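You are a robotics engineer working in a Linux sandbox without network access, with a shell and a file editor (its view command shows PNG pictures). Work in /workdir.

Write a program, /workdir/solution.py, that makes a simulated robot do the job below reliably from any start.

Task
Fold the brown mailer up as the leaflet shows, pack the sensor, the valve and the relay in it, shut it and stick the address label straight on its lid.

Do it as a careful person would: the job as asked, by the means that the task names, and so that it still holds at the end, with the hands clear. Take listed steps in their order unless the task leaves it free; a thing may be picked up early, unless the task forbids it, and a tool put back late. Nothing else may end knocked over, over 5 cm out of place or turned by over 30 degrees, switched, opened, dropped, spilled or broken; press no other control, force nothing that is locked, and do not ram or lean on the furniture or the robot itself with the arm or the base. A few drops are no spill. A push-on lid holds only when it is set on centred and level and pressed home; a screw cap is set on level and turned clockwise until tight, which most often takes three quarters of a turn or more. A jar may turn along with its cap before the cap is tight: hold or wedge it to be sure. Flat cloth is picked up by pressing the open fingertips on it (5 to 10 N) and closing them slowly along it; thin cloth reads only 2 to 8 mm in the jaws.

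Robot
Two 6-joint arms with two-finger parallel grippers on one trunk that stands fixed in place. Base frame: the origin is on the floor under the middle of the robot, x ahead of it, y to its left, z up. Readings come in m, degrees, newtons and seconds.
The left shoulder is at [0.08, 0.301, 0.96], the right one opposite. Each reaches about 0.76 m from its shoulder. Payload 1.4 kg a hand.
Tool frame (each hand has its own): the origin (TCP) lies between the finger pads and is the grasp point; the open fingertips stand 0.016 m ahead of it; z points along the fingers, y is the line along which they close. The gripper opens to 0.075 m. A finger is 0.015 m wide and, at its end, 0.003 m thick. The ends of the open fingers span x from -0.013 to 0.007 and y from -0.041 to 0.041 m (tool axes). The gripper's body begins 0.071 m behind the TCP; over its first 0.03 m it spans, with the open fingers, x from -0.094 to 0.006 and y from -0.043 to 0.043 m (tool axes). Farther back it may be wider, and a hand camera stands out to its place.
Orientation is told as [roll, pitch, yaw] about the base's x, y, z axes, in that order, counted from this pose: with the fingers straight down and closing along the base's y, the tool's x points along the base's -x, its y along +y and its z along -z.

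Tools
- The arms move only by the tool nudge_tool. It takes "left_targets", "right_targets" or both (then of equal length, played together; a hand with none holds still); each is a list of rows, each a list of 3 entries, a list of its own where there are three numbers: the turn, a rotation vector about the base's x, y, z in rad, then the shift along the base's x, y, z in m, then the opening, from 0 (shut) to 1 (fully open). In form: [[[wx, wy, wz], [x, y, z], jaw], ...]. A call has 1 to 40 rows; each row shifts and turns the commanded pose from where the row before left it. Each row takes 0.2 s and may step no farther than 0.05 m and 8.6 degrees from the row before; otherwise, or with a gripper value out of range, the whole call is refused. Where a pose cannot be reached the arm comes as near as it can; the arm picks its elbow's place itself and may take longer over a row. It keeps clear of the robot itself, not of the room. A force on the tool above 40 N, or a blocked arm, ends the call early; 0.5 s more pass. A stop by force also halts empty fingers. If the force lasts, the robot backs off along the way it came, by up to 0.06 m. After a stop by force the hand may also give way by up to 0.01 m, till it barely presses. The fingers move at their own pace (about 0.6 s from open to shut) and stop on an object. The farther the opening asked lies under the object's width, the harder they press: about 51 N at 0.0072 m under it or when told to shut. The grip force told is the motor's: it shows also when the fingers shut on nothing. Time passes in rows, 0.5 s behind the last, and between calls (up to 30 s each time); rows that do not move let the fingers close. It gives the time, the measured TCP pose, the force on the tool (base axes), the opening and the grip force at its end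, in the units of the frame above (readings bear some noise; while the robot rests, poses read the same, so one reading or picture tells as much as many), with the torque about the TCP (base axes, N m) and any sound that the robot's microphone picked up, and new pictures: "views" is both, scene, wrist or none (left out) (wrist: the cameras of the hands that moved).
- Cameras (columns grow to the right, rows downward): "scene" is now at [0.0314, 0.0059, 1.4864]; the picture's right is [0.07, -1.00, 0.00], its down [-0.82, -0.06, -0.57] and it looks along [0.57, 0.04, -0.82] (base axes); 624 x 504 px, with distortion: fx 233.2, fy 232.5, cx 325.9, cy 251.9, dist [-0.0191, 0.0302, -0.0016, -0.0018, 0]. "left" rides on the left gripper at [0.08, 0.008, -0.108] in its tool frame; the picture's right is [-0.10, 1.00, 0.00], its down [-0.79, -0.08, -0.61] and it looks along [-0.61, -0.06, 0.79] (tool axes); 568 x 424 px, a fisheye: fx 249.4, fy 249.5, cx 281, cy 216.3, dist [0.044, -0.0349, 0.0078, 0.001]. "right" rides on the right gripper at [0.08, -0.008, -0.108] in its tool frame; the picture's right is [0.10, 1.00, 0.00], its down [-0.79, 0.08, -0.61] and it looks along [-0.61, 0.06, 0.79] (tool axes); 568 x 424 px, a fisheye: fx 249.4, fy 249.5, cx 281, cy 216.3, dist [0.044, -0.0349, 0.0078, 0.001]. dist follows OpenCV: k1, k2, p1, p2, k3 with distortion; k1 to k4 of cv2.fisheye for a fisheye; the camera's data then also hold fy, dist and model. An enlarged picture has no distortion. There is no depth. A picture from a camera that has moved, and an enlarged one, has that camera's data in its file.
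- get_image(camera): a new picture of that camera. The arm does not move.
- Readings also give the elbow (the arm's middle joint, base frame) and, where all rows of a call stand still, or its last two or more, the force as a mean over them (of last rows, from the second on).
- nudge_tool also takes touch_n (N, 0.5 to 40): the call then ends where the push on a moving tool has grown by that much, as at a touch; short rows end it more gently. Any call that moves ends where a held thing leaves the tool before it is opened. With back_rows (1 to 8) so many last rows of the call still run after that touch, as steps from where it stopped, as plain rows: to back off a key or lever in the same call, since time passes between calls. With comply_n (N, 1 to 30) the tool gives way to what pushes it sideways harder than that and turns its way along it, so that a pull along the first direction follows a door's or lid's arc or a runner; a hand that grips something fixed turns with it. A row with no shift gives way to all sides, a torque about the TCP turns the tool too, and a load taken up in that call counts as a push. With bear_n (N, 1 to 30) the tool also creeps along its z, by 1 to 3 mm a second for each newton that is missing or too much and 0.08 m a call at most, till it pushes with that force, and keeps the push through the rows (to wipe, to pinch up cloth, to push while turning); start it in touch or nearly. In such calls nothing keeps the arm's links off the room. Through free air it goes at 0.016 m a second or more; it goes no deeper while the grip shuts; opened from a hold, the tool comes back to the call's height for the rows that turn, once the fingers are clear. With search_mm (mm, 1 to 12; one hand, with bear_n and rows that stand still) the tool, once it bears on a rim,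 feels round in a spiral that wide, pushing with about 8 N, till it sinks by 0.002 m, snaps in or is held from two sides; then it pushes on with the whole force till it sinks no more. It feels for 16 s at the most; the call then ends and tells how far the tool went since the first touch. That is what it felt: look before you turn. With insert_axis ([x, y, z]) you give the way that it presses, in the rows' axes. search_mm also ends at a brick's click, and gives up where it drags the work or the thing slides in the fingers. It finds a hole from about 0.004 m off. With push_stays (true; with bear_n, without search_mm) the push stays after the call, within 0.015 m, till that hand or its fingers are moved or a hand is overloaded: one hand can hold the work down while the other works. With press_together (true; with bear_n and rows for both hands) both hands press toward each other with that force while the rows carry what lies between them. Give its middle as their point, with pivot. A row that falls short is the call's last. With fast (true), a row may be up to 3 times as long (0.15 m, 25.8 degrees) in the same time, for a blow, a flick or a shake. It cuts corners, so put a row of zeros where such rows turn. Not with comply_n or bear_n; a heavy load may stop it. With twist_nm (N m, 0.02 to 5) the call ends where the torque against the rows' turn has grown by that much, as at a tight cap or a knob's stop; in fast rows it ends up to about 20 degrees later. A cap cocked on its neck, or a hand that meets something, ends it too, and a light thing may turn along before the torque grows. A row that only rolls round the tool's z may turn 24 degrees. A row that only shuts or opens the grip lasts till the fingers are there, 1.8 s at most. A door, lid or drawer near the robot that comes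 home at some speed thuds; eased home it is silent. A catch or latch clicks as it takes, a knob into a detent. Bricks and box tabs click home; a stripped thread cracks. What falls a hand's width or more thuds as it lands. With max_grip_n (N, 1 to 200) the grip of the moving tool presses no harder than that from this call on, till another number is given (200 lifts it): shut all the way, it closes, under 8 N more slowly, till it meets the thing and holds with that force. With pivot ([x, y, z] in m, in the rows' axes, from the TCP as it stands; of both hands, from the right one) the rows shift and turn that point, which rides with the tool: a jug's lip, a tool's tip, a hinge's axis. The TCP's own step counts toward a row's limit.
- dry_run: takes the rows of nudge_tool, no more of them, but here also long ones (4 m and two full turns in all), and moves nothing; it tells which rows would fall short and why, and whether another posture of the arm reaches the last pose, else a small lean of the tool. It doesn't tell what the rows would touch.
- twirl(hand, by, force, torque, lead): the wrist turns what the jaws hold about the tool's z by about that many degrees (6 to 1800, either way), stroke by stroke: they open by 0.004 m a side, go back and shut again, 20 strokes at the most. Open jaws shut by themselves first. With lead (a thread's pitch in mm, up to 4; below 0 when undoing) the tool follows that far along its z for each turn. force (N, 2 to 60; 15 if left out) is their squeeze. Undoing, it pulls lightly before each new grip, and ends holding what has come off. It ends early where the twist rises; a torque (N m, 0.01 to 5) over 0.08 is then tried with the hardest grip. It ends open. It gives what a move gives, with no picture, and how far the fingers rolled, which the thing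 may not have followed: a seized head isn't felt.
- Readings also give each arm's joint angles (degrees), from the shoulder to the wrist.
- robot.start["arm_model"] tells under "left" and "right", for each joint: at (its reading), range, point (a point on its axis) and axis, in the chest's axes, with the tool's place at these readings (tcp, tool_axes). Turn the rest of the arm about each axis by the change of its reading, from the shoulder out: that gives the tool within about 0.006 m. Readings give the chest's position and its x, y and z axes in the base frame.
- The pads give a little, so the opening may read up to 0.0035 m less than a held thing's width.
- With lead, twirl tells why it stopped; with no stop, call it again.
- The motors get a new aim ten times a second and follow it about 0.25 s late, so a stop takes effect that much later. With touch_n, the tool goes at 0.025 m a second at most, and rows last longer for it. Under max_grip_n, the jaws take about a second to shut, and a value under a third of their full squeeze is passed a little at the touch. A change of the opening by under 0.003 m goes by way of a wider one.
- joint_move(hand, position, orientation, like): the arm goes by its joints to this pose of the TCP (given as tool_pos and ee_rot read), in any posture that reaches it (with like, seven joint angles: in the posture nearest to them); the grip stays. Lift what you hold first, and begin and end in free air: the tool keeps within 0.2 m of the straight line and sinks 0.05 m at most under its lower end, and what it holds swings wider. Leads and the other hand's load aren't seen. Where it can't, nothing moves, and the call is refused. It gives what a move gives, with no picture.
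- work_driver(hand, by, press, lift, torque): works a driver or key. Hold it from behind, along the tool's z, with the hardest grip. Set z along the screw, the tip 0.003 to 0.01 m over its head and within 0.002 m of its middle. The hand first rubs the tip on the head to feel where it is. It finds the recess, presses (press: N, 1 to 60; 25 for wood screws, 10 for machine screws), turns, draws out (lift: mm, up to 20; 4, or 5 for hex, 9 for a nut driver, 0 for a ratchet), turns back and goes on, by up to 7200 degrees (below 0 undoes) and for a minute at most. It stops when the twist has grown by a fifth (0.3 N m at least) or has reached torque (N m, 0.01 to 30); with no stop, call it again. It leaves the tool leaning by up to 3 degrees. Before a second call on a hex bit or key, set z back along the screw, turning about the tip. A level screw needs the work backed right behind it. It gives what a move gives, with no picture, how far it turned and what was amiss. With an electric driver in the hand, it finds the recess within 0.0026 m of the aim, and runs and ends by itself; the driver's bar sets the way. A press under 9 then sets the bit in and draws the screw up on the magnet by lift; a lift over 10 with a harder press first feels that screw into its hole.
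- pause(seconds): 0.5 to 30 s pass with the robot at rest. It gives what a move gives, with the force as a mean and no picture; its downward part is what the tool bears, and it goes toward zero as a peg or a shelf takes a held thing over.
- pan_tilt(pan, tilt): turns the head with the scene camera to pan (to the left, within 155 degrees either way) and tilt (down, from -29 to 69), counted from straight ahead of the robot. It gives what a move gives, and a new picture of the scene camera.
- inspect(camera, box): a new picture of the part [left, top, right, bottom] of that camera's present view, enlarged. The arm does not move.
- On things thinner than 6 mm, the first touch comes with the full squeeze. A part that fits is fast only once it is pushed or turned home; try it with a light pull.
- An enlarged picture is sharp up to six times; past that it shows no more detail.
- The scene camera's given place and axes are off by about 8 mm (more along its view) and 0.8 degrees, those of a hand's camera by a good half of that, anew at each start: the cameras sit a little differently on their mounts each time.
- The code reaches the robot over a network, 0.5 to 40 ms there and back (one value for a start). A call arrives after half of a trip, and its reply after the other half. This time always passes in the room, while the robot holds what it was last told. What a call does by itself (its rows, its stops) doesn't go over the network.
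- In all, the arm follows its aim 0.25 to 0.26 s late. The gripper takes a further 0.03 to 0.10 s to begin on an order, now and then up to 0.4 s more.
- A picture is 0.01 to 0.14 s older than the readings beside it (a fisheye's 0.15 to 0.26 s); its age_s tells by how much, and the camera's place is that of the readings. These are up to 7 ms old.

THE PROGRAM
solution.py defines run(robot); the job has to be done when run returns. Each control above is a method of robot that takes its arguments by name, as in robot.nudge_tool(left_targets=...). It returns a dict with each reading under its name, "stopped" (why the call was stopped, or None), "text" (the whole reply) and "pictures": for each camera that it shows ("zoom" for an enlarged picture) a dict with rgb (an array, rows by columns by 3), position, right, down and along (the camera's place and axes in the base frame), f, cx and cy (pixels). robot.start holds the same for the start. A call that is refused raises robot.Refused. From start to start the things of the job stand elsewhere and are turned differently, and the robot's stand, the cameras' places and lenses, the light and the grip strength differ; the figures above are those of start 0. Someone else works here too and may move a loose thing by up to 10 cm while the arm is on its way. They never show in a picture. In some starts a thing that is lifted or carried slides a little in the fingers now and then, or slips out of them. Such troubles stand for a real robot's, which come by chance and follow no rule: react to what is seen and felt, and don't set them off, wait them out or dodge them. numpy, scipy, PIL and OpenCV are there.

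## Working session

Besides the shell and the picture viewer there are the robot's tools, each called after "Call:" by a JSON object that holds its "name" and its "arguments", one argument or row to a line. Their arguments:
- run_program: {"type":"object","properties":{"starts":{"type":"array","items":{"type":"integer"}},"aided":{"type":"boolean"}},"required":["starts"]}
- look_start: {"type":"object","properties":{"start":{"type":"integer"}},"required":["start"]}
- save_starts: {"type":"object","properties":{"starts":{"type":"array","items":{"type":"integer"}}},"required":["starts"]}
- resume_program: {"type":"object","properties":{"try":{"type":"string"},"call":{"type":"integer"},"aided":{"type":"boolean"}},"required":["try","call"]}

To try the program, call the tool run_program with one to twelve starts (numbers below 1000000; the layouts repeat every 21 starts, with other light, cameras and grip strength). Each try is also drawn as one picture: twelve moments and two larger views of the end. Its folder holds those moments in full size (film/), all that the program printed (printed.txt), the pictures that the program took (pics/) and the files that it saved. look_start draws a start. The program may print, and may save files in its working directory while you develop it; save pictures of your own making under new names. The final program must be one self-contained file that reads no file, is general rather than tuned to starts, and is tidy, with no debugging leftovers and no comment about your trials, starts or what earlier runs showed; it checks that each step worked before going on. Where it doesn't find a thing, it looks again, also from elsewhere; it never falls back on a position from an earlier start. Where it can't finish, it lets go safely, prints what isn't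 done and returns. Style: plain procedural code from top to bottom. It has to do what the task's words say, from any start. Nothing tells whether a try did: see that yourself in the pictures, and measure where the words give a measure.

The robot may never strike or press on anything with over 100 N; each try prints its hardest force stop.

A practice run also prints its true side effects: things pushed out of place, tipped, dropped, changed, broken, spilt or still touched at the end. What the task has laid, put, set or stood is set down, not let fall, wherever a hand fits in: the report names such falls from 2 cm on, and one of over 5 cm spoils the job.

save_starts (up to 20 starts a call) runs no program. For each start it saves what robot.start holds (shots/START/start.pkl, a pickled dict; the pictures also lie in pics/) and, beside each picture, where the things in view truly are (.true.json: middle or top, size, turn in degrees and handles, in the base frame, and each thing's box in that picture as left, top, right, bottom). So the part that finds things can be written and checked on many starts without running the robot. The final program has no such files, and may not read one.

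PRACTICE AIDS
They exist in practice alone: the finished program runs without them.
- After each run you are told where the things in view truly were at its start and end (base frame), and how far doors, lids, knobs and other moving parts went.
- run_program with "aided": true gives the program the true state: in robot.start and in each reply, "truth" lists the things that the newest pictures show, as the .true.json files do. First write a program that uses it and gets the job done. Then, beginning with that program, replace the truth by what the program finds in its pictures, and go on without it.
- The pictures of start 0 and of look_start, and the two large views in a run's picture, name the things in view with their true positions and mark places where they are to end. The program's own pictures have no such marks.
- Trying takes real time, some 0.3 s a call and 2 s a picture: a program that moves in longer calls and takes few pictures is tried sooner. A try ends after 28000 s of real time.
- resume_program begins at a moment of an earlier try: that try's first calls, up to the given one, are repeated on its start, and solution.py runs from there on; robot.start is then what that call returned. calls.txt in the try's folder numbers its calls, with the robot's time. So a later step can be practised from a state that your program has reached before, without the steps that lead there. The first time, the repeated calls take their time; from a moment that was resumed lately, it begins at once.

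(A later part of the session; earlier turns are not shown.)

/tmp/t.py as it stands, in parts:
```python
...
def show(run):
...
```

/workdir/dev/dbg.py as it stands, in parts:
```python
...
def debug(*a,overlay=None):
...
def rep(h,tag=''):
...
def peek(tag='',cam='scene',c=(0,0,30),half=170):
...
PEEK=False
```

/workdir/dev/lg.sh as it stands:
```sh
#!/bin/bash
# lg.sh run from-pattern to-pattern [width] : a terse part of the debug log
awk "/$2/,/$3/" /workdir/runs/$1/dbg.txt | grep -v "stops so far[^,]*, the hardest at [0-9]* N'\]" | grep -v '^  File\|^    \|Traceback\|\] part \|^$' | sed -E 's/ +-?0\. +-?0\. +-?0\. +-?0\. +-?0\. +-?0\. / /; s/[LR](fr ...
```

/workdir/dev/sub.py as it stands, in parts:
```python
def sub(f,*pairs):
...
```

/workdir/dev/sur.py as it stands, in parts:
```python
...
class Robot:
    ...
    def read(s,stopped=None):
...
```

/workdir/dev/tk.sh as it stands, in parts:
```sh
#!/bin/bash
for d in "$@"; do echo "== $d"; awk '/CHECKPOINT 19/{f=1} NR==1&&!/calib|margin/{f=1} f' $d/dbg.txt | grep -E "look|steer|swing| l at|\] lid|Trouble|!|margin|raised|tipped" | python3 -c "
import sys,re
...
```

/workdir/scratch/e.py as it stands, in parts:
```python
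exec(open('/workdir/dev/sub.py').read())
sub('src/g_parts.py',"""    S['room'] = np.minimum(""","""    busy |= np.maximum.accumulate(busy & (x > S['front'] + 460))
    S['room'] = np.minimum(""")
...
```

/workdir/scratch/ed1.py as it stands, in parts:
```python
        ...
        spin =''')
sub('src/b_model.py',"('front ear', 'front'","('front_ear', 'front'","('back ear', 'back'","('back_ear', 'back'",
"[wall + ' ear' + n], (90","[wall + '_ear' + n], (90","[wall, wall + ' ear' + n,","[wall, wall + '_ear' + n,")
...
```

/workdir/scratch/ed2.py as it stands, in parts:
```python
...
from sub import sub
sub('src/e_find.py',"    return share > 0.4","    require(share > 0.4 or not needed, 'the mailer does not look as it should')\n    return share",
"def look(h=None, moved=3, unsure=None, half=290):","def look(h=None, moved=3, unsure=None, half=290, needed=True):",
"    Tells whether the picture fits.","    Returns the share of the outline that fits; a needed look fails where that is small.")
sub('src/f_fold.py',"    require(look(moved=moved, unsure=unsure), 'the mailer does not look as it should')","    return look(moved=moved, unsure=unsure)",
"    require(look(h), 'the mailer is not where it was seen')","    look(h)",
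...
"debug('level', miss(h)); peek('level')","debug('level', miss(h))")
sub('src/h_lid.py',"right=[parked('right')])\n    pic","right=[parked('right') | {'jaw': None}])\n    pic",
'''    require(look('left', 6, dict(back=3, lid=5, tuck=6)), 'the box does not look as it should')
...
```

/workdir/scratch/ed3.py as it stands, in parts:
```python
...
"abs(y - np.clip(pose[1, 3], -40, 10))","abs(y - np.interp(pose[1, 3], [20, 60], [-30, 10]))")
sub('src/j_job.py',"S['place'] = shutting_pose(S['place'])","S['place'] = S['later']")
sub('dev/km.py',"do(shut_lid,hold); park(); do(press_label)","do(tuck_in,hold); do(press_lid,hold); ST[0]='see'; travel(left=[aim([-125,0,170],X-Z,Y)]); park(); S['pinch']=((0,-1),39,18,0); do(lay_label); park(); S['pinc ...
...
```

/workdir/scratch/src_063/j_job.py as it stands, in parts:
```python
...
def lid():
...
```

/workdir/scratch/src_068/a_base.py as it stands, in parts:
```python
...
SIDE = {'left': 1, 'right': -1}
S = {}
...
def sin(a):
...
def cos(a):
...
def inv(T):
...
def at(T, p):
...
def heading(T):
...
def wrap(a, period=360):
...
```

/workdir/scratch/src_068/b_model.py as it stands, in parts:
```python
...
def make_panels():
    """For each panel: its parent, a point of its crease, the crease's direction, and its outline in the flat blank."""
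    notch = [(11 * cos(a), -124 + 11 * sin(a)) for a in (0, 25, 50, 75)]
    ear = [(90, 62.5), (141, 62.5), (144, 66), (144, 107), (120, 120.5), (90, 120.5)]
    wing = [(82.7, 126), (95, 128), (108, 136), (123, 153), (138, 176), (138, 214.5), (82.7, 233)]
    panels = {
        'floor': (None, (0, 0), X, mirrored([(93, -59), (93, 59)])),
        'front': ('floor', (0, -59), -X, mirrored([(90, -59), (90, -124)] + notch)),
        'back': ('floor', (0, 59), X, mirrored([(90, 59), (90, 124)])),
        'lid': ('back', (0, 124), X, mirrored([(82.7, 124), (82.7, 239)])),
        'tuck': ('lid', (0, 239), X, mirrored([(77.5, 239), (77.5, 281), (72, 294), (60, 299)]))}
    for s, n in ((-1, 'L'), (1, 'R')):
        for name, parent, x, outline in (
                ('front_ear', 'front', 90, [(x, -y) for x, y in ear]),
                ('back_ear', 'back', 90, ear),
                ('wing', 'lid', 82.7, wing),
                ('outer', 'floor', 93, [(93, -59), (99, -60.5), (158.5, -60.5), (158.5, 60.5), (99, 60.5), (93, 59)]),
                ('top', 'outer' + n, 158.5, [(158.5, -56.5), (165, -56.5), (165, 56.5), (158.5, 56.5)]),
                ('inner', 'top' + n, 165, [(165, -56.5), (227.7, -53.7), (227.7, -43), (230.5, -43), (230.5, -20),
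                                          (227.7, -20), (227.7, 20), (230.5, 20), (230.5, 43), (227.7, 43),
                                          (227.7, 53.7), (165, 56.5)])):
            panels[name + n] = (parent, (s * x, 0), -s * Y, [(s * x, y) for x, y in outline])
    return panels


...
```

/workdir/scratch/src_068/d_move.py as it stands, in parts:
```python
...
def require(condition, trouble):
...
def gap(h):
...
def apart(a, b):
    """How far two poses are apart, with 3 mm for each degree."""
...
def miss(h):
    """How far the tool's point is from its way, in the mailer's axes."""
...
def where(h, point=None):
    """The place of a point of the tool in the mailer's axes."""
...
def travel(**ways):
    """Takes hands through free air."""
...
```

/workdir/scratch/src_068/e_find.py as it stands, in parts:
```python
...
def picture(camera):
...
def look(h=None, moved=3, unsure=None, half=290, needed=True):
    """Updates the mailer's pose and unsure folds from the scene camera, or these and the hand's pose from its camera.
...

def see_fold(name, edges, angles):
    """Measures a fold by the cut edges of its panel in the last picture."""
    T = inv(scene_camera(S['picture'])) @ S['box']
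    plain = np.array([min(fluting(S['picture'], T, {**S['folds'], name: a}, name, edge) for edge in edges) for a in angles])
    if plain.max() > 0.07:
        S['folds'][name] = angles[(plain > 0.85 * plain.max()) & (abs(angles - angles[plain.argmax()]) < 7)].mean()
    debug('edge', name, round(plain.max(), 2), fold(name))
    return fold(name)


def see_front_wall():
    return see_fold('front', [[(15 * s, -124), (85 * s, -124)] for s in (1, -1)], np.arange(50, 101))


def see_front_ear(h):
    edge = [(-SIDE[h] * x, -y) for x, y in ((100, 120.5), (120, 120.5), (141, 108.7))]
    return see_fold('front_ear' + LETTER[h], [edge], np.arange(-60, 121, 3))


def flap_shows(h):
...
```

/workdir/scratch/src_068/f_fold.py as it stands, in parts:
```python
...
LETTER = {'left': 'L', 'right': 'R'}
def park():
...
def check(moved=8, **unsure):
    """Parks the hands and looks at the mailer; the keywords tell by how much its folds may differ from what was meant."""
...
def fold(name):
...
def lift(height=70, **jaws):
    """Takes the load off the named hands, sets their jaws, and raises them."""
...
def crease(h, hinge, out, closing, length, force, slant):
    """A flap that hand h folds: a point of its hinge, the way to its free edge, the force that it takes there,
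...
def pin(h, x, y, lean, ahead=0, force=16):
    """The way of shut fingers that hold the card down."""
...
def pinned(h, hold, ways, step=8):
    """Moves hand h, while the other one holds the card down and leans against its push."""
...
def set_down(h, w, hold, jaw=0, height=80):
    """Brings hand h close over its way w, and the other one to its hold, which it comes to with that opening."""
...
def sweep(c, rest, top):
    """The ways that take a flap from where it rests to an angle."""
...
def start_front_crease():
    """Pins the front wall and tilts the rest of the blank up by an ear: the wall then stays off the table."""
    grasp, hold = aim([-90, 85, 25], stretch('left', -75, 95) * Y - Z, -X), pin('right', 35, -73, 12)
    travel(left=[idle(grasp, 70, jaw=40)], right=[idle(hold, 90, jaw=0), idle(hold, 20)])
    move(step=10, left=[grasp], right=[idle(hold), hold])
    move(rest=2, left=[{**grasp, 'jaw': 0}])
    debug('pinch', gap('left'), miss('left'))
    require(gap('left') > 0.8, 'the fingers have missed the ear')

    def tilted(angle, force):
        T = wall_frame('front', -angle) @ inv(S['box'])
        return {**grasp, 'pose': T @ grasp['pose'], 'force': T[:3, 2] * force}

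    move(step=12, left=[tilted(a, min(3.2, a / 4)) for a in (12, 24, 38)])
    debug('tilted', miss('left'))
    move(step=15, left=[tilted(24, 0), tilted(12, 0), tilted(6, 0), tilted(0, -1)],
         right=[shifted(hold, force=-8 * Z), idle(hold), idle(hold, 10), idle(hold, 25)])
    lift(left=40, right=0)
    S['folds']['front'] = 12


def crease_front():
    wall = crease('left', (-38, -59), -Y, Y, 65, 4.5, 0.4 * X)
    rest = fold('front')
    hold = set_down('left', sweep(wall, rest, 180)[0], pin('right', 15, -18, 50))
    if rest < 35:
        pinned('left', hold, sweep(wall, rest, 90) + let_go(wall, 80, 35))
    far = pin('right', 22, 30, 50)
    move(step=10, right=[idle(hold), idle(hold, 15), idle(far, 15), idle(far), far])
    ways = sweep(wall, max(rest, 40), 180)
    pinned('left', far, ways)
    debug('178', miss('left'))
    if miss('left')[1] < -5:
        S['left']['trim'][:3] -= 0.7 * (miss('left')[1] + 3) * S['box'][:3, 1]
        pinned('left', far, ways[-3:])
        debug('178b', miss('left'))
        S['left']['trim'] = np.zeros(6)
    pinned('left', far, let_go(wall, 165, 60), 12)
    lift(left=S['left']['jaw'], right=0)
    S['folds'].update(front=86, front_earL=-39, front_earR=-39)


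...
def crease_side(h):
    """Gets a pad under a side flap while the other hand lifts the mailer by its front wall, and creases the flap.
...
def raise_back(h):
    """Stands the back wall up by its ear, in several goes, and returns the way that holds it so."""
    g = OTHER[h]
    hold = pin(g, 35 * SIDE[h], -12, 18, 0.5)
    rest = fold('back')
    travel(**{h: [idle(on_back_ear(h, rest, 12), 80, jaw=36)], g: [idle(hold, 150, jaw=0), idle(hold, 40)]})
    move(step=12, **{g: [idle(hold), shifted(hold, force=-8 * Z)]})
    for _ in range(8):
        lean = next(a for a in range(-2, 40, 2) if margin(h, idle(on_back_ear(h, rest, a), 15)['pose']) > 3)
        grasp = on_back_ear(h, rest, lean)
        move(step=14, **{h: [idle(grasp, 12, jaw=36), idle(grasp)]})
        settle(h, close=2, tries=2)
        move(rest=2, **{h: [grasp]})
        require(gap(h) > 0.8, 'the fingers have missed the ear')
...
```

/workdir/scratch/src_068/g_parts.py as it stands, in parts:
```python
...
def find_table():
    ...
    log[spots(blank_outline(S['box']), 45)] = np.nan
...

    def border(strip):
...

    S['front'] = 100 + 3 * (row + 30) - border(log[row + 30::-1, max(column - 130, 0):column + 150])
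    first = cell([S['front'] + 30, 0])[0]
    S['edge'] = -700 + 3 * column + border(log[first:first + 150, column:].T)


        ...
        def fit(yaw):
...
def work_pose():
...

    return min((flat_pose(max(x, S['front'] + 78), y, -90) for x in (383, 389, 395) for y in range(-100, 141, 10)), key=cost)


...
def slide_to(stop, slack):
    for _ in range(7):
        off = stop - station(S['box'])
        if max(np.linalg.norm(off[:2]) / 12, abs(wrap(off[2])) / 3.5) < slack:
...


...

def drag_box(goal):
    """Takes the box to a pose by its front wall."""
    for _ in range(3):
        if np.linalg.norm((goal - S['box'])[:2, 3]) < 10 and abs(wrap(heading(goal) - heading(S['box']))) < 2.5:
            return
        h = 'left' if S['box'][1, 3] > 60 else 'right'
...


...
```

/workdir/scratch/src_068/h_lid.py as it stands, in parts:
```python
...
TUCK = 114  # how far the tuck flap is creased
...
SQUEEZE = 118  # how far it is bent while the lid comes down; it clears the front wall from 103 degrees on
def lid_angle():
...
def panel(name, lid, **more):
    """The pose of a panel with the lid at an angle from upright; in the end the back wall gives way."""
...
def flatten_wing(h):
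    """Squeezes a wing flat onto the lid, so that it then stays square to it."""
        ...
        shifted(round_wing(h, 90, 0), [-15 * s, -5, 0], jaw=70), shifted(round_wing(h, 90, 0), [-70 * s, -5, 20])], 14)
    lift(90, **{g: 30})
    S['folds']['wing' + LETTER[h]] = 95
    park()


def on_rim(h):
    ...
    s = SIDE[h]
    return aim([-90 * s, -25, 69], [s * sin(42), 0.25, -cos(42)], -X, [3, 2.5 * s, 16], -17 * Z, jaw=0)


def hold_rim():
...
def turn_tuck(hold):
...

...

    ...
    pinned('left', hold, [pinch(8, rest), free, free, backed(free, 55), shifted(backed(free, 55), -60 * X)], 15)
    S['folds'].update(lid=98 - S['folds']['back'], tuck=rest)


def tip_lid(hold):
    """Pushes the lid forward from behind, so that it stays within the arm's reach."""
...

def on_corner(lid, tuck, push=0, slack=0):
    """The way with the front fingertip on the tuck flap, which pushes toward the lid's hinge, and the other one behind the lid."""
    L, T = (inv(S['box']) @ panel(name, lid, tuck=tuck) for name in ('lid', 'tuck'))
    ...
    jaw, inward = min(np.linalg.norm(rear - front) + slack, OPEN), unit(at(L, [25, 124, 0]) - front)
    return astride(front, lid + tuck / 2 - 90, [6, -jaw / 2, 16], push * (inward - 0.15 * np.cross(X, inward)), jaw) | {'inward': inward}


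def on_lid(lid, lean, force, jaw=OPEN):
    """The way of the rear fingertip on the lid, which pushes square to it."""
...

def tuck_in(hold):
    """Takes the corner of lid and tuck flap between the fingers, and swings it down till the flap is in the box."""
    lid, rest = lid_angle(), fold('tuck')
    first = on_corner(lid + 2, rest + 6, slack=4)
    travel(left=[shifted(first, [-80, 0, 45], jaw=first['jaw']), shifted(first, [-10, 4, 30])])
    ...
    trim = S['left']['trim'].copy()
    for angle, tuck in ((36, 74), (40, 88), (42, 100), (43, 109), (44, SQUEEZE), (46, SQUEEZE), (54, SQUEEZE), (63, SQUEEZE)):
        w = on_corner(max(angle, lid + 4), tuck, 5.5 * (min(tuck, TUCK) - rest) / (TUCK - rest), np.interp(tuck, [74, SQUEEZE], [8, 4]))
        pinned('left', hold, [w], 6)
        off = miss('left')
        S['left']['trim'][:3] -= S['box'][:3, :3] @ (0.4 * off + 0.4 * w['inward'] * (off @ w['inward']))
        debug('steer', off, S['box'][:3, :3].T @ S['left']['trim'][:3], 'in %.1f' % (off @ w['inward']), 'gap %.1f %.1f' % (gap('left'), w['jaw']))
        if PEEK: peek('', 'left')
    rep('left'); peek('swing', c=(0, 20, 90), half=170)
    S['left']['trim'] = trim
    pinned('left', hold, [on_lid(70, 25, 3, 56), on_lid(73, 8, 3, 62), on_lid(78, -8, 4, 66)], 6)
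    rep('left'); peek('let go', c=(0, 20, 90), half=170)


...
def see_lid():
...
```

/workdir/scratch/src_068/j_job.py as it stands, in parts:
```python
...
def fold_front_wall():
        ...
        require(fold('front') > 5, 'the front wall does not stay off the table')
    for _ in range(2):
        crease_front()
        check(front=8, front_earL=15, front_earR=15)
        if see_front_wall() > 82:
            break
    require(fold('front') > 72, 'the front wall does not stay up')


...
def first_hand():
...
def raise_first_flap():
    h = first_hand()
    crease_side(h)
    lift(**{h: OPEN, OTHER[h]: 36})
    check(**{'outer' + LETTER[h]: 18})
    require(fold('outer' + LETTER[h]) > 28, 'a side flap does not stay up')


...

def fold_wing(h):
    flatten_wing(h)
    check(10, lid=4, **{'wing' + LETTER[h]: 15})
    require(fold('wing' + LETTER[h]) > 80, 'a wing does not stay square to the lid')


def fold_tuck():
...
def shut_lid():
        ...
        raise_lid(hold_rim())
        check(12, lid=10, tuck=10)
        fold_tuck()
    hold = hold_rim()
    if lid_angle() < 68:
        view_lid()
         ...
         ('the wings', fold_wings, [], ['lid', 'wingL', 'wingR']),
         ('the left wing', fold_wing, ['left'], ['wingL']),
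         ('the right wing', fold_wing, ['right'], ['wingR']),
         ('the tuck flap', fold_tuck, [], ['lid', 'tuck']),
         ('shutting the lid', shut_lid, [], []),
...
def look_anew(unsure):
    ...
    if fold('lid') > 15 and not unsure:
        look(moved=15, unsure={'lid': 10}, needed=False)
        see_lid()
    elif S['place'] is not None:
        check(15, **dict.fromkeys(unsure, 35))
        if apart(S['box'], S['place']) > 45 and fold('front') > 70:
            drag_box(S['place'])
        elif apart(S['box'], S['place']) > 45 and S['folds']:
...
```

```bash
cd /workdir; cat > scratch/p.py <<'E'
exec(open('/workdir/dev/sub.py').read())
# --- lid
sub('src/h_lid.py',
"""    lift(90, **{g: 30})
    S['folds']['wing'""","""    lift(145, **{g: 30})
    S['folds']['wing'""",
"[s * sin(42), 0.25, -cos(42)]","[s * sin(42), np.interp(S['box'][0, 3], [345, 390], [0, 0.25]), -cos(42)]",
"S['folds'].update(lid=98 - S['folds']['back'], tuck=rest)","S['folds'].update(lid=92 - S['folds']['back'], tuck=rest)",
"""def on_corner(lid, tuck, push=0, slack=0):
    \"\"\"The way with the front fingertip on the tuck flap, which pushes toward the lid's hinge, and the other one behind the lid.\"\"\"""",
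"""def on_corner(lid, tuck, push=0, slack=4, down=0):
    \"\"\"The way with one fingertip behind the lid and one on the tuck flap, which pushes toward the lid's hinge and round it.\"\"\"""",
"push * (inward - 0.15 * np.cross(X, inward)), jaw) | {'inward': inward}","push * inward - down * np.cross(X, inward), jaw) | {'inward': inward}",
"def tuck_in(hold):",
"""def felt_lid():
    \"\"\"The lid's angle, by where the left hand's rear fingertip lies on it.\"\"\"
    _, y, z = where('left', [6, gap('left') / 2, 16]) - at(inv(S['box']) @ panel('lid', 60), [0, 124, 0])
    return np.degrees(np.arctan2(-y, z))


def tuck_in(hold):""",
"first = on_corner(lid + 2, rest + 6, slack=4)","first = on_corner(lid + 2, rest + 6)",
"""(44, SQUEEZE), (46, SQUEEZE), (54, SQUEEZE), (63, SQUEEZE)):
        w = on_corner(max(angle, lid + 4), tuck, 5.5 * (min(tuck, TUCK) - rest) / (TUCK - rest), np.interp(tuck, [74, SQUEEZE], [8, 4]))
""","""(44, SQUEEZE)):
        push = 5.5 * (min(tuck, TUCK) - rest) / (TUCK - rest)
        w = on_corner(max(angle, lid + 4), tuck, push, np.interp(tuck, [74, SQUEEZE], [8, 4]), 0.15 * push)
""",
"""'gap %.1f %.1f' % (gap('left'), w['jaw']))
        if PEEK: peek('', 'left')
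""","""'felt %.0f' % felt_lid())
    down = 1.8
    for _ in range(7):
        angle = min(felt_lid() + 9, 73)
        pinned('left', hold, [on_corner(angle, SQUEEZE, 4.5, down=down)], 6)
        debug('steer', miss('left'), 'down %.1f for %.0f' % (down, angle), 'felt %.0f' % felt_lid())
        if felt_lid() > 67:
            break
        down = np.clip(down + 0.13 * (angle - felt_lid()), 0.5, 8)
    require(felt_lid() > 63, 'the lid does not come down')
""",
"""    pinned('left', hold, [on_lid(70, 25, 3, 56), on_lid(73, 8, 3, 62), on_lid(78, -8, 4, 66)], 6)
    rep('left'); peek('let go', c=(0, 20, 90), half=170)
""","""    push = max(3, down + 0.5)
    pinned('left', hold, [on_lid(73, 25, push, 56), on_lid(75, 8, push, 62), on_lid(79, -8, push + 1, 66)], 6)
    rep('left'); peek('let go', c=(0, 20, 90), half=170)
    require(miss('left')[2] < 25, 'the fingers are caught on the lid')
""")
# --- find
sub('src/e_find.py',
"def see_fold(name, edges, angles):\n    \"\"\"Measures a fold by the cut edges of its panel in the last picture.\"\"\"",
"""def choose(unsure, *guesses):
    \"\"\"Looks with each of some guesses at the folds, and keeps the one that fits best.\"\"\"
    box, folds, fits = S['box'], S['folds'], []
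    for guess in guesses:
        S.update(box=box, folds=folds | guess)
        fits.append((look(moved=15, unsure=unsure, needed=False), S['box'], S['folds']))
    share, S['box'], S['folds'] = max(fits, key=lambda fit: fit[0])
    require(share > 0.4, 'the mailer does not look as it should')


def see_fold(name, edges, angles):
    \"\"\"Measures a fold by the cut edges of its panel in the last picture; tells whether they show.\"\"\"""",
"""fold(name))
    return fold(name)
""","""fold(name))
    return plain.max() > 0.07
""",
"""    return see_fold('front', [[(15 * s, -124), (85 * s, -124)] for s in (1, -1)], np.arange(50, 101))
""","""    if not see_fold('front', [[(15 * s, -124), (85 * s, -124)] for s in (1, -1)], np.arange(50, 101)):
        choose(dict(front=8, front_earL=10, front_earR=10), {}, dict(front=0, front_earL=0, front_earR=0))
    return fold('front')
""",
"""    return see_fold('front_ear' + LETTER[h], [edge], np.arange(-60, 121, 3))
""","""    see_fold('front_ear' + LETTER[h], [edge], np.arange(-60, 121, 3))
    return fold('front_ear' + LETTER[h])
""")
# --- table
sub('src/g_parts.py',
"""    S['front'] = 100 + 3 * (row + 30) - border(log[row + 30::-1, max(column - 130, 0):column + 150])
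""","""    strip = log[:row + 31, max(column - 130, 0):column + 150]
    first = max(row + 15 - border(strip[::-1]) // 3, 0)
    S['front'] = 115 + 3 * (first + np.median(np.nan_to_num(strip[2:] - strip[:-2])[first:first + 25], 1).argmax())
""",
"max(x, S['front'] + 78)","max(x, S['front'] + 90)",
"""    for _ in range(7):
        off = stop""","""    for _ in range(11):
        off = stop""",
"""def drag_box(goal):
    \"\"\"Takes the box to a pose by its front wall.\"\"\"
    for _ in range(3):
        if np.linalg.norm((goal - S['box'])[:2, 3]) < 10 and abs(wrap(heading(goal) - heading(S['box']))) < 2.5:
""","""def drag_box(goal, slack=1):
    \"\"\"Takes the box to a pose by its front wall.\"\"\"
    for _ in range(3):
        if max(np.linalg.norm((goal - S['box'])[:2, 3]) / 10, abs(wrap(heading(goal) - heading(S['box']))) / 2.5) < slack:
""")
# --- folds
sub('src/b_model.py',"'floor': (None, (0, 0), X,","'floor': (None, (0, 59), -X,")
sub('src/f_fold.py',
"pin('right', 35, -73, 12)","pin('right', 35, -71, 12, force=20)",
"""    wall = crease('left', (-38, -59), -Y, Y, 65, 4.5, 0.4 * X)
    rest = fold('front')
    hold = set_down('left', sweep(wall, rest, 180)[0], pin('right', 15, -18, 50))
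""","""    x = 63 * (S['box'][1, 3] > 100)
    wall = crease('left', (x - 38, -59), -Y, Y, 65, 4.5, 0.4 * X)
    rest = fold('front')
    hold = set_down('left', sweep(wall, rest, 180)[0], pin('right', x + 15, -18, 50))
""",
"far = pin('right', 22, 30, 50)","far = pin('right', min(x + 22, 78), 30, 50)",
"""    rest = fold('back')
    travel(""","""    rest, S['folds']['floor'] = fold('back'), 0
    travel(""")
# --- job
sub('src/j_job.py',
"""    for _ in range(2):
        crease_front()
        check(front=8, front_earL=15, front_earR=15)
        if see_front_wall() > 82:
            break
    require(fold('front') > 72,""","""    for _ in range(2):
        if fold('front') < 60 or see_front_wall() < 82:
            crease_front()
            check(front=8, front_earL=15, front_earR=15)
            require(see_front_wall() > 30, 'the finger has missed the front wall')
    require(fold('front') > 72,""",
"""    h = first_hand()
    crease_side(h)
""","""    h = first_hand()
    drag_box(S['place'], 2.2)
    crease_side(h)
""",
"""def fold_wing(h):
    flatten_wing(h)
    check(10, lid=4, **{'wing' + LETTER[h]: 15})
    require(fold('wing' + LETTER[h]) > 80, 'a wing does not stay square to the lid')
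""","""def square_wings():
    for h in 2 * list(SIDE):
        if fold('wing' + LETTER[h]) < 83:
            flatten_wing(h)
            check(10, lid=4, wingL=12, wingR=12)
    require(min(fold('wingL'), fold('wingR')) >= 83, 'a wing does not stay square to the lid')
""",
"""        check(12, lid=10, tuck=10)
        fold_tuck()
    hold = hold_rim()
""","""        check(12, lid=10, tuck=10, wingL=12, wingR=12)
    if lid_angle() < 17:
        square_wings()
        tip_lid(hold_rim())
        check(12, back=3, lid=6, tuck=6)
        require(lid_angle() > 17, 'the lid does not stay tipped')
    hold = hold_rim()
""",
"""         ('the left wing', fold_wing, ['left'], ['wingL']),
         ('the right wing', fold_wing, ['right'], ['wingR']),
""","""         ('squaring the wings', square_wings, [], ['wingL', 'wingR']),
""",
"""        look(moved=15, unsure={'lid': 10}, needed=False)
        see_lid()
    elif S['place'] is not None:
        check(15, **dict.fromkeys(unsure, 35))
        if apart(S['box'], S['place']) > 45 and fold('front') > 70:
""","""        choose(dict(lid=10, tuck=10), *[dict(lid=lid + 90 - fold('back'), tuck=tuck) for lid, tuck in ((18, 55), (52, 55), (90, 85))])
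        see_lid()
    elif 'back' in unsure and fold('topL') + fold('topR') == 0:
        park()
        choose(dict(floor=8, back=15), dict(floor=0), dict(floor=22, back=22))
    elif S['place'] is not None:
        check(15, **dict.fromkeys(unsure, 35))
        if apart(S['box'], S['place']) > 45 and fold('front') > 70:
""")
E
python3 scratch/p.py; sed -i 's/CHECKPOINT 19/CHECKPOINT 18/' dev/tk.sh; cat src/c_see.py | sed -n 1,191p
```

```text
# ---------------------------------------------------------------- pictures

def camera_pose(pic):
    T = shift(1000 * np.array(pic['position']))
    u, _, v = np.linalg.svd(np.column_stack([pic['right'], pic['down'], pic['along']]))
    T[:3, :3] = u @ v
    return T


def project(pic, p):
    """Pixels of points given in the camera's axes."""
    x, y, z = np.moveaxis(p, -1, 0)
    k = pic.get('dist')
    if 'fish' in str(pic.get('model')):
        r = np.hypot(x, y) + 1e-9
        t = np.minimum(np.arctan2(r, z), 1.6)
        g = t * (1 + k[0] * t ** 2 + k[1] * t ** 4 + k[2] * t ** 6 + k[3] * t ** 8) / r
        x, y = x * g, y * g
    else:
        x, y = x / np.maximum(z, 1), y / np.maximum(z, 1)
        if k is not None:
            r = np.minimum(x * x + y * y, 4)
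            g = 1 + k[0] * r + k[1] * r * r
            x, y = x * g + 2 * k[2] * x * y + k[3] * (r + 2 * x * x), y * g + k[2] * (r + 2 * y * y) + 2 * k[3] * x * y
    return np.stack([pic['cx'] + pic['f'] * x, pic['cy'] + pic.get('fy', pic['f']) * y], -1)


def sample(image, px):
    return cv2.remap(image, px.astype(np.float32), None, cv2.INTER_LINEAR, borderValue=0)


def prepare(pic):
    """Adds to a picture how brown each pixel is, how much like the table, and where it shows anything."""
    rgb = pic['rgb'].astype(np.float32)
    red, green, blue = np.moveaxis(cv2.GaussianBlur(rgb, (0, 0), 0.8) + 4, -1, 0)
    warm, mid = np.log(red / blue), np.log(green / blue)
    valid = np.ones(warm.shape, np.uint8)
    if 'fish' in str(pic.get('model')):
        valid[:] = 0
        cv2.circle(valid, (int(pic['cx']), int(pic['cy'])), 268, 1, -1)
    grey = (valid > 0) & (blue > 50) & (warm < 0.1) & (warm > -0.45)
    if grey.any():
        warm, mid = warm - np.median(warm[grey]), mid - np.median(mid[grey])
    pic['brown'] = ((warm > 0.3) & (warm < 1.15) & (mid > 0.42 * warm) & (mid < 0.8 * warm)).astype(np.float32)
    ratio = np.median((blue / red)[pic['brown'] > 0]) if pic['brown'].any() else 0.55
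    pic['pale'] = rgb[..., 2] - 0.8 * ratio * rgb[..., 0]
    pic['red'] = cv2.GaussianBlur(rgb[..., 0] - 0.4 * rgb[..., 2], (0, 0), 1)
    pic['warm'], pic['valid'] = warm, cv2.erode(valid, np.ones((5, 5), np.uint8), borderValue=0)
    return pic


def mailer_mask(pic, T, poses, scale=1):
    """The pixels that the mailer covers, with T leading from its axes to the camera's."""
    mask = np.zeros(np.multiply(pic['valid'].shape, scale), np.uint8)
    for name, (points, _) in RIMS.items():
        px = np.clip(project(pic, at(T @ poses[name], np.concatenate([points, points.mean(0)[None]]))), -3000, 3000)
        for face in ((px + 0.5) * scale - 0.5) * 8:
            cv2.fillPoly(mask, [face.astype(np.int32)], 1, shift=3)
    return mask


def match_outline(pic, T, folds, reach):
    """Pairs points of the mailer's outline with the nearest border between card and background in the picture."""
    poses = panel_poses(folds)
    mask = mailer_mask(pic, T, poses, 2).astype(np.float32)
    names, points, px, normal = [], [], [], []
    for name, (rim, way) in RIMS.items():
        p = project(pic, at(T @ poses[name], rim))
        n = unit(project(pic, at(T @ poses[name], rim + way)) - p)[..., ::-1] * [1, -1]
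        plus, minus = (sample(mask, (p + k * n) * 2 + 0.5) for k in (2.5, -2.5))
        n = n * np.sign(minus - plus)[..., None]
        outer = (np.sum((p - p[::-1]) * n, -1) > 0) & (abs(minus - plus) > 0.9)
        outer &= sample(mask, (p + 7 * n) * 2 + 0.5) < 0.1
        names += [name] * outer.sum()
        points.append(rim[outer]), px.append(p[outer]), normal.append(n[outer])
    names, points, px, normal = np.array(names), np.vstack(points), np.vstack(px), np.vstack(normal)
    if len(px) == 0:
        return names, points, px, normal, 0
    steps = np.arange(-reach - 6, reach + 6.1, 0.5)
    line = px[:, None] + steps[:, None] * normal[:, None]
    pale, brown, valid = (sample(pic[k].astype(np.float32), line) for k in ('pale', 'brown', 'valid'))
    i = np.arange(12, len(steps) - 12)
    rise = (pale[:, i + 2] - pale[:, i - 2]) / (pale[:, i + 5] + 10).clip(10)
    good = (brown[:, i - 12] > 0.5) & (brown[:, i + 7] < 0.5) & (brown[:, i + 12] < 0.5) & (valid[:, i + 5] * valid[:, i - 12] > 0.9)
    rise = np.where(good & (rise > 0.1), pale[:, i + 2] - pale[:, i - 2], 0)
    best = np.argmax(rise / (1 + (steps[i] / reach) ** 2), 1)
    rows = np.arange(len(px))
    found = (rise[rows, best] > 0) & (best > 0) & (best < len(i) - 1)
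    near = i[best][:, None] + np.arange(-3, 4)
    slope = (pale[rows[:, None], near + 1] - pale[rows[:, None], near - 1]).clip(1e-3) ** 2
    offset = (steps[near] * slope).sum(1) / slope.sum(1)
    seen = int(((valid[:, len(steps) // 2] > 0.9) & (brown[:, len(steps) // 2 - 12] > 0.5)).sum())
    return names[found], points[found], (px + offset[:, None] * normal)[found], normal[found], seen


def match_lines(pic, T, folds, reach):
    """Pairs points of the creases, cuts and slots in view with the nearest dark lines in the picture."""
    poses = panel_poses(folds)
    lines = [line for line in LINES if all(abs(folds.get(name, 0)) < 8 for name in line[1])]
    if not lines:
        return np.array([], str), np.zeros((0, 3)), np.zeros((0, 2)), np.zeros((0, 2)), 0
    names = np.array([panel for panel, _, p in lines for _ in p])
    points = np.vstack([p for _, _, p in lines])
    here, along, across = (np.vstack([at(poses[panel], p + unit(p[1] - p[0]) @ R) for panel, _, p in lines])
                           for R in (np.zeros((3, 3)), np.eye(3), turn(Z, 90)[:3, :3]))
    px, along, across = (project(pic, at(T, p)) for p in (here, along, across))
    along = unit(along - px)
    normal = along[:, ::-1] * [1, -1]
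    scale = abs(np.sum((across - px) * normal, 1))
    steps = np.arange(-reach - 1, reach + 1.1, 0.5)
    line = px[:, None] + steps[:, None] * normal[:, None]
    flank = (np.maximum(3, 5 * scale)[:, None] * normal)[:, None]
    middle, one, other = (sum(sample(pic['red'], line + k * flank + j * along[:, None]) for j in (-2, 0, 2)) for k in (0, 1, -1))
    clear = np.min([sample(pic['brown'] * pic['valid'], line + k * flank) for k in (1.3, -1.3)], 0) > 0.9
    depth = np.where(clear, 1 - middle / np.minimum(one, other).clip(10), 0)
    best = np.argmax(depth / (1 + (steps / reach) ** 2), 1)
    deepest = depth[np.arange(len(px)), best]
    weight = (depth - 0.5 * deepest[:, None]).clip(0) * (abs(steps - steps[best, None]) < 2 + 3 * scale[:, None])
    offset = weight @ steps / (weight.sum(1) + 1e-9)
    seen = clear[:, len(steps) // 2] & (scale > 0.5) & ~hidden(here, inv(T)[:3, 3], poses)
    found = seen & (deepest > 0.05) & (best > 0) & (best < len(steps) - 1)
    return names[found], points[found], (px + offset[:, None] * normal)[found], normal[found], int(seen.sum())


def match(pic, T, folds, reach):
    edges, lines = match_outline(pic, T, folds, reach), match_lines(pic, T, folds, min(reach, 10))
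    if reach > 12:
        return edges
    return (*[np.concatenate(pair) for pair in zip(edges[:4], lines[:4])], edges[4] + lines[4])


def outline_misses(pic, T, folds, pairs):
    names, points, px, normal, _ = pairs
    poses = panel_poses(folds)
    moved = np.empty_like(points)
    for name in set(names):
        moved[names == name] = at(poses[name], points[names == name])
    return np.sum((project(pic, at(T, moved)) - px) * normal, 1)


def fluting(pic, T, folds, name, edge):
    """How plainly a picture shows the card's flutes along the cut edge of a panel."""
    points = np.concatenate([np.linspace(a, b, int(2 * np.hypot(*np.subtract(a, b)))) for a, b in zip(edge, edge[1:])])
    points = np.stack([np.c_[points, np.full(len(points), z)] for z in np.arange(-1.5, 4.6, 0.5)])
    line = sample(np.log(pic['rgb'][..., 0].astype(np.float32) + 6), project(pic, at(T @ panel_poses(folds)[name], points)))
    return np.median(abs(cv2.GaussianBlur(line, (7, 1), 1) - cv2.GaussianBlur(line, (31, 1), 6)), 1).max()


def fit_shape(pic, explain, spread):
    """Finds rough numbers v, within three times their spread, for which the mailer covers the brown of a picture."""
    worth = pic['brown'] - 0.4

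    def score(v):
        (T,), folds = explain(v)
        return (mailer_mask(pic, T, panel_poses(folds)) * worth).sum() - 30 * np.sum((v / spread) ** 2)

    v = np.zeros(len(spread))
    for size in (1, 0.5, 0.25, 0.12):
        for step in size * np.diag(spread)[spread > 1.9]:
            v = max((v + k * step for k in (0, 1, -1, 2, -2)), key=score)
    return v


def fit_outline(pics, explain, spread, reaches, start=0):
    """Finds the numbers v, each about as large as its spread, for which explain(v) lays the mailer on the pictures.

    explain gives the mailer's pose in each camera, and its folds. Returned are v and the share of the
    outline in view that fits.
    """
    spread = np.asarray(spread, float)
    v = np.zeros(len(spread)) + start
    centre = v * (abs(v) > spread)

    def misses(v):
        poses, folds = explain(v)
        return np.concatenate([outline_misses(p, T, folds, m) for p, T, m in zip(pics, poses, matches)])

    for reach in reaches:
        poses, folds = explain(v)
        matches = [match(p, T, folds, reach) for p, T in zip(pics, poses)]
        miss = misses(v)
        J = np.column_stack([(misses(v + 0.05 * e) - miss) / 0.05 for e in np.eye(len(v))])
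        step = np.zeros(len(v))
        for width in reach * np.array([1, 0.6, 0.4, 0.3, 0.25, 0.25]):
            weight = 1 / (1 + ((miss + J @ step) / width) ** 2) ** 2 / (4 * width) ** 2
            information = J.T @ (J * weight[:, None])
            step = -np.linalg.solve(information + np.diag(spread ** -2), J.T @ (weight * miss) + (v - centre) / spread ** 2)
        v = v + step
    return v, (abs(misses(v)) < 1.3).sum() / max(sum(m[4] for m in matches), 100)
```

```bash
cd /workdir; grep -H -A1 "tilted" runs/065_start10/dbg.txt runs/06[68]_start{15,17,19,13,29}/dbg.txt 2>/dev/null | cut -c1-160; dev/lg.sh 066_start11 'CHECKPOINT 20' 'CHECKPOINT 22' 200 | cut -c1-150; cat src/i_label.py
```

```text
runs/065_start10/dbg.txt:[110] tilted [-1.5 -1.8  0.1] | Lbackear=88 front=36 box[ -1. -12.  37.] y1 t37
runs/065_start10/dbg.txt-[114] look  [ 2.   2.5 -0.4] {'front': 11} 0.86 |  box[1. 4. 2.] y-0 t0
--
runs/066_start15/dbg.txt:[86] tilted [ 0.3 -0.1 -1.5] | Lbackear=89 front=36 Router=2 box[ -0. -10.  37.] y-0 t37
runs/066_start15/dbg.txt-[90] look  [ 0.9  3.7 -0.5] {'front': 10} 0.89 |  box[1. 6. 2.] y-0 t0
--
runs/066_start17/dbg.txt:[103] tilted [1.2 1.7 1.7] | Lbackear=89 front=37 Router=2 box[ -1. -10.  37.] y1 t37
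runs/066_start17/dbg.txt-[107] look  [ 1.3  0.1 -0.3] {'front': 11} 0.89 |  box[1. 3. 2.] y1 t0
--
runs/066_start19/dbg.txt:[105] tilted [-0.4 -0.3 -1.8] | Lbackear=89 front=36 Louter=1 Router=3 box[ -1. -13.  37.] y1 t36
runs/066_start19/dbg.txt-[109] look  [ 0.8  4.3 -0.1] {'front': 10} 0.91 | front=10 box[-0.  4.  2.] y1 t0
--
runs/066_start13/dbg.txt:[103] tilted [-1.  -2.2 -3.9] | Lbackear=90 front=37 back=-1 Router=2 box[ -0. -19.  38.] y0 t38
runs/066_start13/dbg.txt-[107] look  [ 0.9  3.8 -0.1] {'front': 12} 0.9 |  box[ 1. -2.  2.] y0 t0
--
runs/068_start29/dbg.txt:[98] tilted [-0.4 -1.9 -1.2] | Lbackear=89 front=37 Router=2 box[ -4. -16.  38.] y1 t38
runs/068_start29/dbg.txt-[102] look  [ 0.6  3.2 -0.3] {'front': 11} 0.88 |  box[-2.  0.  2.] y0 t0
CHECKPOINT 20 call 404 t 761.5
 done: shutting the lid
[407] label [ 500.9 -389. 815. ] -23.8 [-3.4 -2.6 0. 0. -0. 0.2] 75 | Lwalltop=88 Linner=91 Llidwing=89 box[1. 3. 1.] y0 t0
[407] pinch (np.float64(78.5), (0, -1), 24, 42) | Lwalltop=88 Linner=91 Llidwing=89 box[1. 3. 1.] y0 t0
[410] label [ 494.8 -392.4 821.5] -25.6 [-4.2 -5.6 6.5 0.3 -0.9 -1.8] 78 | Rwalltop=88 Rinner=91 lid=98 back=84 tuckflap=81 front=84 Lwalltop=88 Linne
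 ! 414 ['stopped in row 1 (right hand): the force on the tool passed its limit at 40 N (the readings are from after the stop); ']
[415] r at [368.7 63.7 86. ] miss [1.6 5.2 4.6] rot [ 0.6 -0.3 -0. ] F [-0.4 -0.6 0.7] gap 0.3 grip 53
[419] label [ 499.8 -396.6 822.3] -42.0 [ 6.3 -1.5 0.8 0.1 -0. -16.4] 7 | Rwalltop=88 Rinner=91 lid=98 back=84 tuckflap=81 front=84 Lwalltop=88 Linner
CHECKPOINT 21 call 419 t 785.6
 done: taking the label
[420] look [ 0. -0. 0.] {} 0.82 | Rwalltop=88 Rinner=91 Rlidwing=91 lid=98 back=84 tuckflap=81 front=84 Lwalltop=88 Linner=91 box[1. 3. 1.] y0 t0
[424] r at [ 16.9 5.1 136.7] miss [-0.1 -0.4 0.6] rot [-0.7 -0.9 0.4] F [ 2.3 -2.2 0.1] gap 0.3 grip 52
[426] look left [-1. 0.3 0. ] [-0.1 -0.2 -0.4 -0.2 0.1 0. ] 0.98 | lid=98 Rwalltop=88 tuckflap=81 Rlidwing=91 front=84 back=84 Rinner=91 Lwalltop=88 L
[426] label [425.2 -18.1 850. ] 5.3 [ 9.2 12.5 0.3 -0.2 -0.4 2.3] 32 | lid=98 Rwalltop=88 tuckflap=81 Rlidwing=91 front=84 back=84 Rinner=91 Lwalltop=
[426] in hand [-14.2 6.2 -6.8] [0.2 1. 0. ] (array([ 14.9, 25.5, 106. ]), 3.0, 49) | lid=98 Rwalltop=88 tuckflap=81 Rlidwing=91 front=84 back=84 Rinne
[428] r at [ 28.8 -23.7 83.4] miss [-0.9 2. 3.4] rot [-0.3 -0.3 0.1] F [ 0.1 -0.3 2. ] gap 0.3 grip 53
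[429] laid | lid=98 tuckflap=81 front=84 Rwalltop=88 Rlidwing=91 Rinner=91 back=84 Lwalltop=88 Llidwing=89 Linner=91 box[1. 2. 1.] y0 t0
 ! 441 ['stopped in row 22 (right hand): the force on the tool passed its limit at 40 N (the readings are from after the stop); ']
[448] lid 88.0 | Lwalltop=88 Llidwing=89 Linner=91 lid=97 tuckflap=82 front=84 back=85 Rwalltop=88 Rlidwing=91 Rinner=92 box[1. 3. 1.] y-1 t0
[450] look left [-1.7 -0.6 -0.5] [ 0. -0.1 0.4 -0.4 0. 0.1] 0.95 | Lwalltop=88 Llidwing=89 Linner=91 lid=97 tuckflap=82 front=84 back=85 Rwalltop=88 R
[452] look [ 1.8 0.2 -0.1] {} 0.82 | Rwalltop=88 Rinner=92 Rlidwing=91 Lwalltop=88 Linner=91 Llidwing=89 front=84 tuckflap=82 box[2. 4. 1.] y-0 t0
[453] label [402.3 -43.7 808. ] 3.9 [ -0.2 -12.3 0. 0. -0. 2.8] 74 | Rwalltop=88 Rinner=92 Rlidwing=91 Lwalltop=88 Linner=91 Llidwing=89 front=84 box[
[454] end | Rwalltop=88 Rinner=92 Rlidwing=91 Lwalltop=88 Linner=91 Llidwing=89 front=84 box[1. 3. 1.] y-0 t0
[454] (array([30.1, 5.5, 66. ]), 3.0, 2) | Rwalltop=88 Rinner=92 Rlidwing=91 Lwalltop=88 Linner=91 Llidwing=89 front=84 box[1. 3. 1.] y-0 t0
The label lies 12 mm and 2.8 degrees off its place.
CHECKPOINT 22 call 454 t 868.3
# ---------------------------------------------------------------- the label
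# Its own axes: the origin is its middle, x runs from its free end toward the feeder, z up.

FEEDER = 75.0  # its height
PINCH = 15  # how much of the label goes between the fingers
DROOP = 11  # how far its other end then hangs down


def best_places(score, count):
    """The highest peaks of a stack of score maps, as (score, map, row, column)."""
    top, peaks = score.max(0), []
    for _ in range(count):
        i, j = np.unravel_index(top.argmax(), top.shape)
        peaks.append((top[i, j], score[:, i, j].argmax(), i, j))
        cv2.circle(top, (int(j), int(i)), 15, -9, -1)
    return peaks


def label_guesses(pic):
    """Places where a pale oblong lies on a dark block."""
    grey = from_above(pic, scene_camera(pic), pic['rgb'].astype(np.float32).mean(2), FEEDER)
    grey = np.clip(grey / np.median(grey[60:160, 130:330]), 0.5, 0.9)
    x, y = np.mgrid[-105:106:3, -105:106:3]
    yaws, score = range(-60, 61, 6), []
    for yaw in yaws:
        u, v = x * cos(yaw) + y * sin(yaw), abs(y * cos(yaw) - x * sin(yaw))
        pale, dark = (abs(u) < 43) & (v < 28), (u > -10) & (u < 75) & (v < 54) & ((u > 49) | (v > 34))
        score.append(cv2.filter2D(grey, -1, pale / pale.sum() - dark / dark.sum()))
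    guesses = [flat_pose(100 + 3 * i, -700 + 3 * j, yaws[k], TABLE + FEEDER) for s, k, i, j in best_places(np.array(score), 12) if s > 0.2]
    return [guess for guess in guesses if on_table(guess[:3, 3], 0)][:2]


def fit_label(pic, camera, guess, least, loose=0.1):
    """The pose of a label, where at least that share of its pale rim shows, or None; it lies loose mm off its plane."""
    t = np.linspace(-0.9, 0.9, 20)[:, None]
    sides = ((45 * X, 30 * Y), (-45 * X, 30 * Y), (30 * Y, 45 * X), (-30 * Y, 45 * X))
    rim, out = np.vstack([a + t * b for a, b in sides]), np.vstack([unit(a) + 0 * t for a, _ in sides])
    eye = (inv(guess) @ camera)[:3, 3]
    normal = out + Z * np.sum(out * (rim - eye), 1, keepdims=True) / eye[2]
    J = np.c_[normal, np.radians(np.cross(rim, normal))]
    grey = np.log(pic['rgb'].astype(np.float32).mean(2) + 10)
    v, spread = np.zeros(6), np.array([20, 20, loose, loose / 4, loose / 4, 20])
    for reach in (14, 9, 5, 3, 2, 2):
        steps = np.arange(-reach - 1, reach + 1.1, 0.25)
        line = sample(grey, project(pic, at(inv(camera) @ guess @ twist(v), rim[:, None] + steps[:, None] * out[:, None])))
        fall = (line[:, :-8] - line[:, 8:]).clip(0) * (line[:, :-8] > np.percentile(line, 75) - 0.3)
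        fall *= np.minimum.accumulate(line[:, ::-1] < line.max(1, keepdims=True) - 0.1, 1)[:, ::-1][:, 8:] + 0.5
        steps = steps[4:-4]
        weight = (fall - 0.6 * fall.max(1, keepdims=True)).clip(0) * (abs(steps - steps[fall.argmax(1), None]) < 2)
        offset, good = weight @ steps / (weight.sum(1) + 1e-9), fall.max(1) > 0.18
        step = np.zeros(6)
        for width in reach * np.array([1, 0.5, 0.33, 0.33]):
            trust = good / (1 + ((offset - J @ step) / width) ** 2) / (4 * width) ** 2
            step = np.linalg.solve(J.T @ (J * trust[:, None]) + np.diag(spread ** -2), J.T @ (trust * offset) - v / spread ** 2)
        v = v + step
    fitting = good & (abs(offset - J @ step) < 1.2)
    debug('label', (guess @ twist(v))[:3, 3], round(heading(guess @ twist(v)), 1), v, fitting.sum())
    return guess @ twist(v) if fitting.mean() > least else None


def find_label():
    travel(right=[aside('right')])
    for pan, tilt in ((0, 58), (-25, 55), (-40, 48)):
        S['view'] = prepare(dict(call('pan_tilt', pan=pan, tilt=tilt)['pictures']['scene']))
        for guess in label_guesses(S['view']):
            pic = enlarged(guess[:3, 3], 130)
            label = fit_label(pic, scene_camera(pic), guess, 0.55)
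            if label is not None:
                return label
    raise Failed('the label is not to be seen')


def by_label(label, grasp, pitch, **more):
    """The way of the right hand that pinches the label's free end, which is bent up by the pitch."""
    slant, sign = grasp
    return aim([0, 0, 0], [cos(slant), sin(slant), 0], sign * Z, frame=label @ shift(PINCH - 45, 0, 0) @ turn(Y, pitch), **more)


def on_the_lid():
    """The pose that the label is to have, as the leaflet shows it."""
    return S['box'] @ flat_pose(18, 65 * cos(fold('back')) - 1, 90, 68)


def best_pitch(label, grasp, liked, shifts):
    """How good a pinch is for the right arm, also when it is shifted, and its best pitch."""
    def merit(pitch):
        poses = [by_label(label @ shift(p), grasp, pitch)['pose'] for p in shifts]
        x, y, z = at(inv(S['box']) @ poses[0], HAND).T
        blocked = np.any((abs(x) < 110) & (abs(y) < 85) & (z < 85) & (np.linalg.norm(HAND, axis=1) > 50))
        return 5 * min(8, *[leeway('right', pose, 165) for pose in poses]) - 100 * blocked - abs(pitch - liked) / 2

    return max((merit(pitch), pitch) for pitch in range(24, 55, 3))


def plan_pinch(label):
    """The grasp with which the label can be both taken and laid, and the pitch at either end."""
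    plans = []
    for grasp in ((slant, sign) for sign in (1, -1) for slant in range(-25, 26, 5)):
        first = best_pitch(label, grasp, 24, ((0, 0, 0), (-40, 0, 75), (14, 0, 90)))
        last = best_pitch(on_the_lid(), grasp, 39, ((0, 0, 12), (-30, 0, 14), (20, 0, 70)))
        plans.append((first[0] + last[0] - abs(grasp[0]) / 2, grasp, first[1], last[1]))
    debug('pinch', max(plans))
    return max(plans)[1:]


def take_label():
    """Pinches the label's free end and peels it off the feeder."""
    label = find_label()
    grasp, pitch, later = plan_pinch(label)
    over = by_label(label @ shift(-40, 0, 75), grasp, pitch, jaw=48)
    travel(right=[parked('right'), over])
    seen = fit_label(picture('right'), hand_camera('right'), label, 0.45, 5)
    if seen is None:
        require(np.linalg.norm((find_label() - label)[:2, 3]) < 6, 'the label has moved')
        travel(right=[parked('right'), over])
    else:
        label = flat_pose(*seen[:2, 3], heading(seen), seen[2, 3])
    w = by_label(label, grasp, pitch)
    approach('right', [backed(w, 45), backed(w, 25)])
    for short in (0, 6, 12):
        w = by_label(label @ shift(-short, 0, 0), grasp, pitch, jaw=48)
        move(step=8, right=[w])
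        settle('right', close=2, tries=2)
        move(rest=2, right=[{**w, 'jaw': 0}])
        rep('right')
        if gap('right') < 1.3:
            break
        move(rest=2, right=[w])
    else:
        raise Failed('the fingers shut on the feeder')
    x, y, _ = at(inv(label) @ tool_pose('right'), TIP)
    move(step=6, right=[by_label(label @ shift(x, 0, z), grasp, pitch) for x, z in ((2, 15), (7, 32), (14, 50), (14, 90))])
    travel(right=[{**over, 'jaw': 0}])
    require(fit_label(picture('right'), hand_camera('right'), label, 0.45, 5) is None, 'the label has stayed on the feeder')
    S['pinch'] = grasp, later, x + 45, y


def lay_label():
    """Sets the label's far edge on the lid, and lays the label down from there."""
    grasp, pitch, depth, across = S['pinch']
    free = 90 - depth
    look(moved=8, needed=False)
    lid = on_the_lid()

    def held(height, above=0):
        along = depth - PINCH + free - np.sqrt(free ** 2 - height ** 2)
        return by_label(lid @ shift(along, across, height + above), grasp, pitch)

    hanging = pitch + np.degrees(DROOP / free)
    touch = free * sin(hanging)
    travel(right=[held(touch, 45)])
    travel(left=[aim([-150, 60, 190], 0.8 * X - 0.1 * Y - Z, Y, jaw=OPEN)])
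    approach('right', [shifted(held(touch, 34), [10, -8, 0]), held(touch, 14)])
    rep('right')
    if look('left', 3, needed=False) > 0.4:
        label = on_the_lid() @ shift(0, 0, 14) @ turn(Y, hanging, 45 * X)
        seen = fit_label(S['picture'], hand_camera('left'), label, 0.3, 4)
        debug('in hand', None if seen is None else S['box'][:3, :3].T @ (at(seen, 45 * X) - at(label, 45 * X)), (on_the_lid() - lid)[:3, 3], label_truth())
        if seen is not None:
            lid = shift((at(label, 45 * X) - at(seen, 45 * X)).clip(-12, 12) * [1, 1, 0]) @ lid
            move(step=4, right=[held(touch, 14)])
    S['left']['local'] = np.zeros(6)
    last = held(12)
    move(step=4, right=[held(touch, 4)] + [held(height) for height in np.linspace(touch, 12, 5)])
    S['pinch'] = None
    rep('right'); peek('laid', c=(0, 0, 68), half=130)
    hold = aim([24, 2, 0], [0, -sin(40), -cos(40)], X, [6, 0, 16], -8 * Z, on_the_lid(), jaw=0)
    travel(left=[shifted(idle(hold, 70), -40 * X, jaw=0), idle(hold, 15)])
    move(step=6, left=[idle(hold), hold])
    move(step=4, right=[{**last, 'jaw': 10}] * 2 + [shifted(last, -12 * Y)])
    move(step=5, right=[shifted(last, [0, -30, 2]), shifted(last, [10, -35, 50])])
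    lift(30, left=0)


def press_label():
    """Presses the label on with both fingertips, from its middle outward, and measures how it lies."""
    def tips(x, jaw, up=0, force=0):
        return aim([x, 0, 1 + up], 0.35 * X - Z, Y, force=-force * Z, frame=on_the_lid(), jaw=jaw)

    hold = on_rim('left')
    travel(left=[idle(hold, 30), idle(hold, 10)])
    move(step=8, left=[idle(hold), hold])
    travel(right=[tips(0, 20, 60), tips(0, 20, 10)])
    settle('right', close=1.5)
    spots = [(x, jaw) for jaw in (20, 50) for x in (0, 13, 26, 38, -13, -26, -38)]
    move(step=15, right=[tips(*spot, *dab) for spot in spots for dab in ((8, 0), (0, 0), (0, 7), (0, 0), (8, 0))])
    lift(left=0, right=50)
    see_lid()
    pic = enlarged(on_the_lid()[:3, 3], 130)
    label = fit_label(pic, scene_camera(pic), on_the_lid(), 0.5)
    peek('end', c=(0, 0, 68), half=130); debug(label_truth())
    require(label is not None, 'the label is not to be seen on the lid')
    off = inv(on_the_lid()) @ label
    print('The label lies %.0f mm and %.1f degrees off its place.' % (np.linalg.norm(off[:2, 3]), abs(heading(off))))
    require(lid_angle() > SHUT, 'the lid has opened')
```

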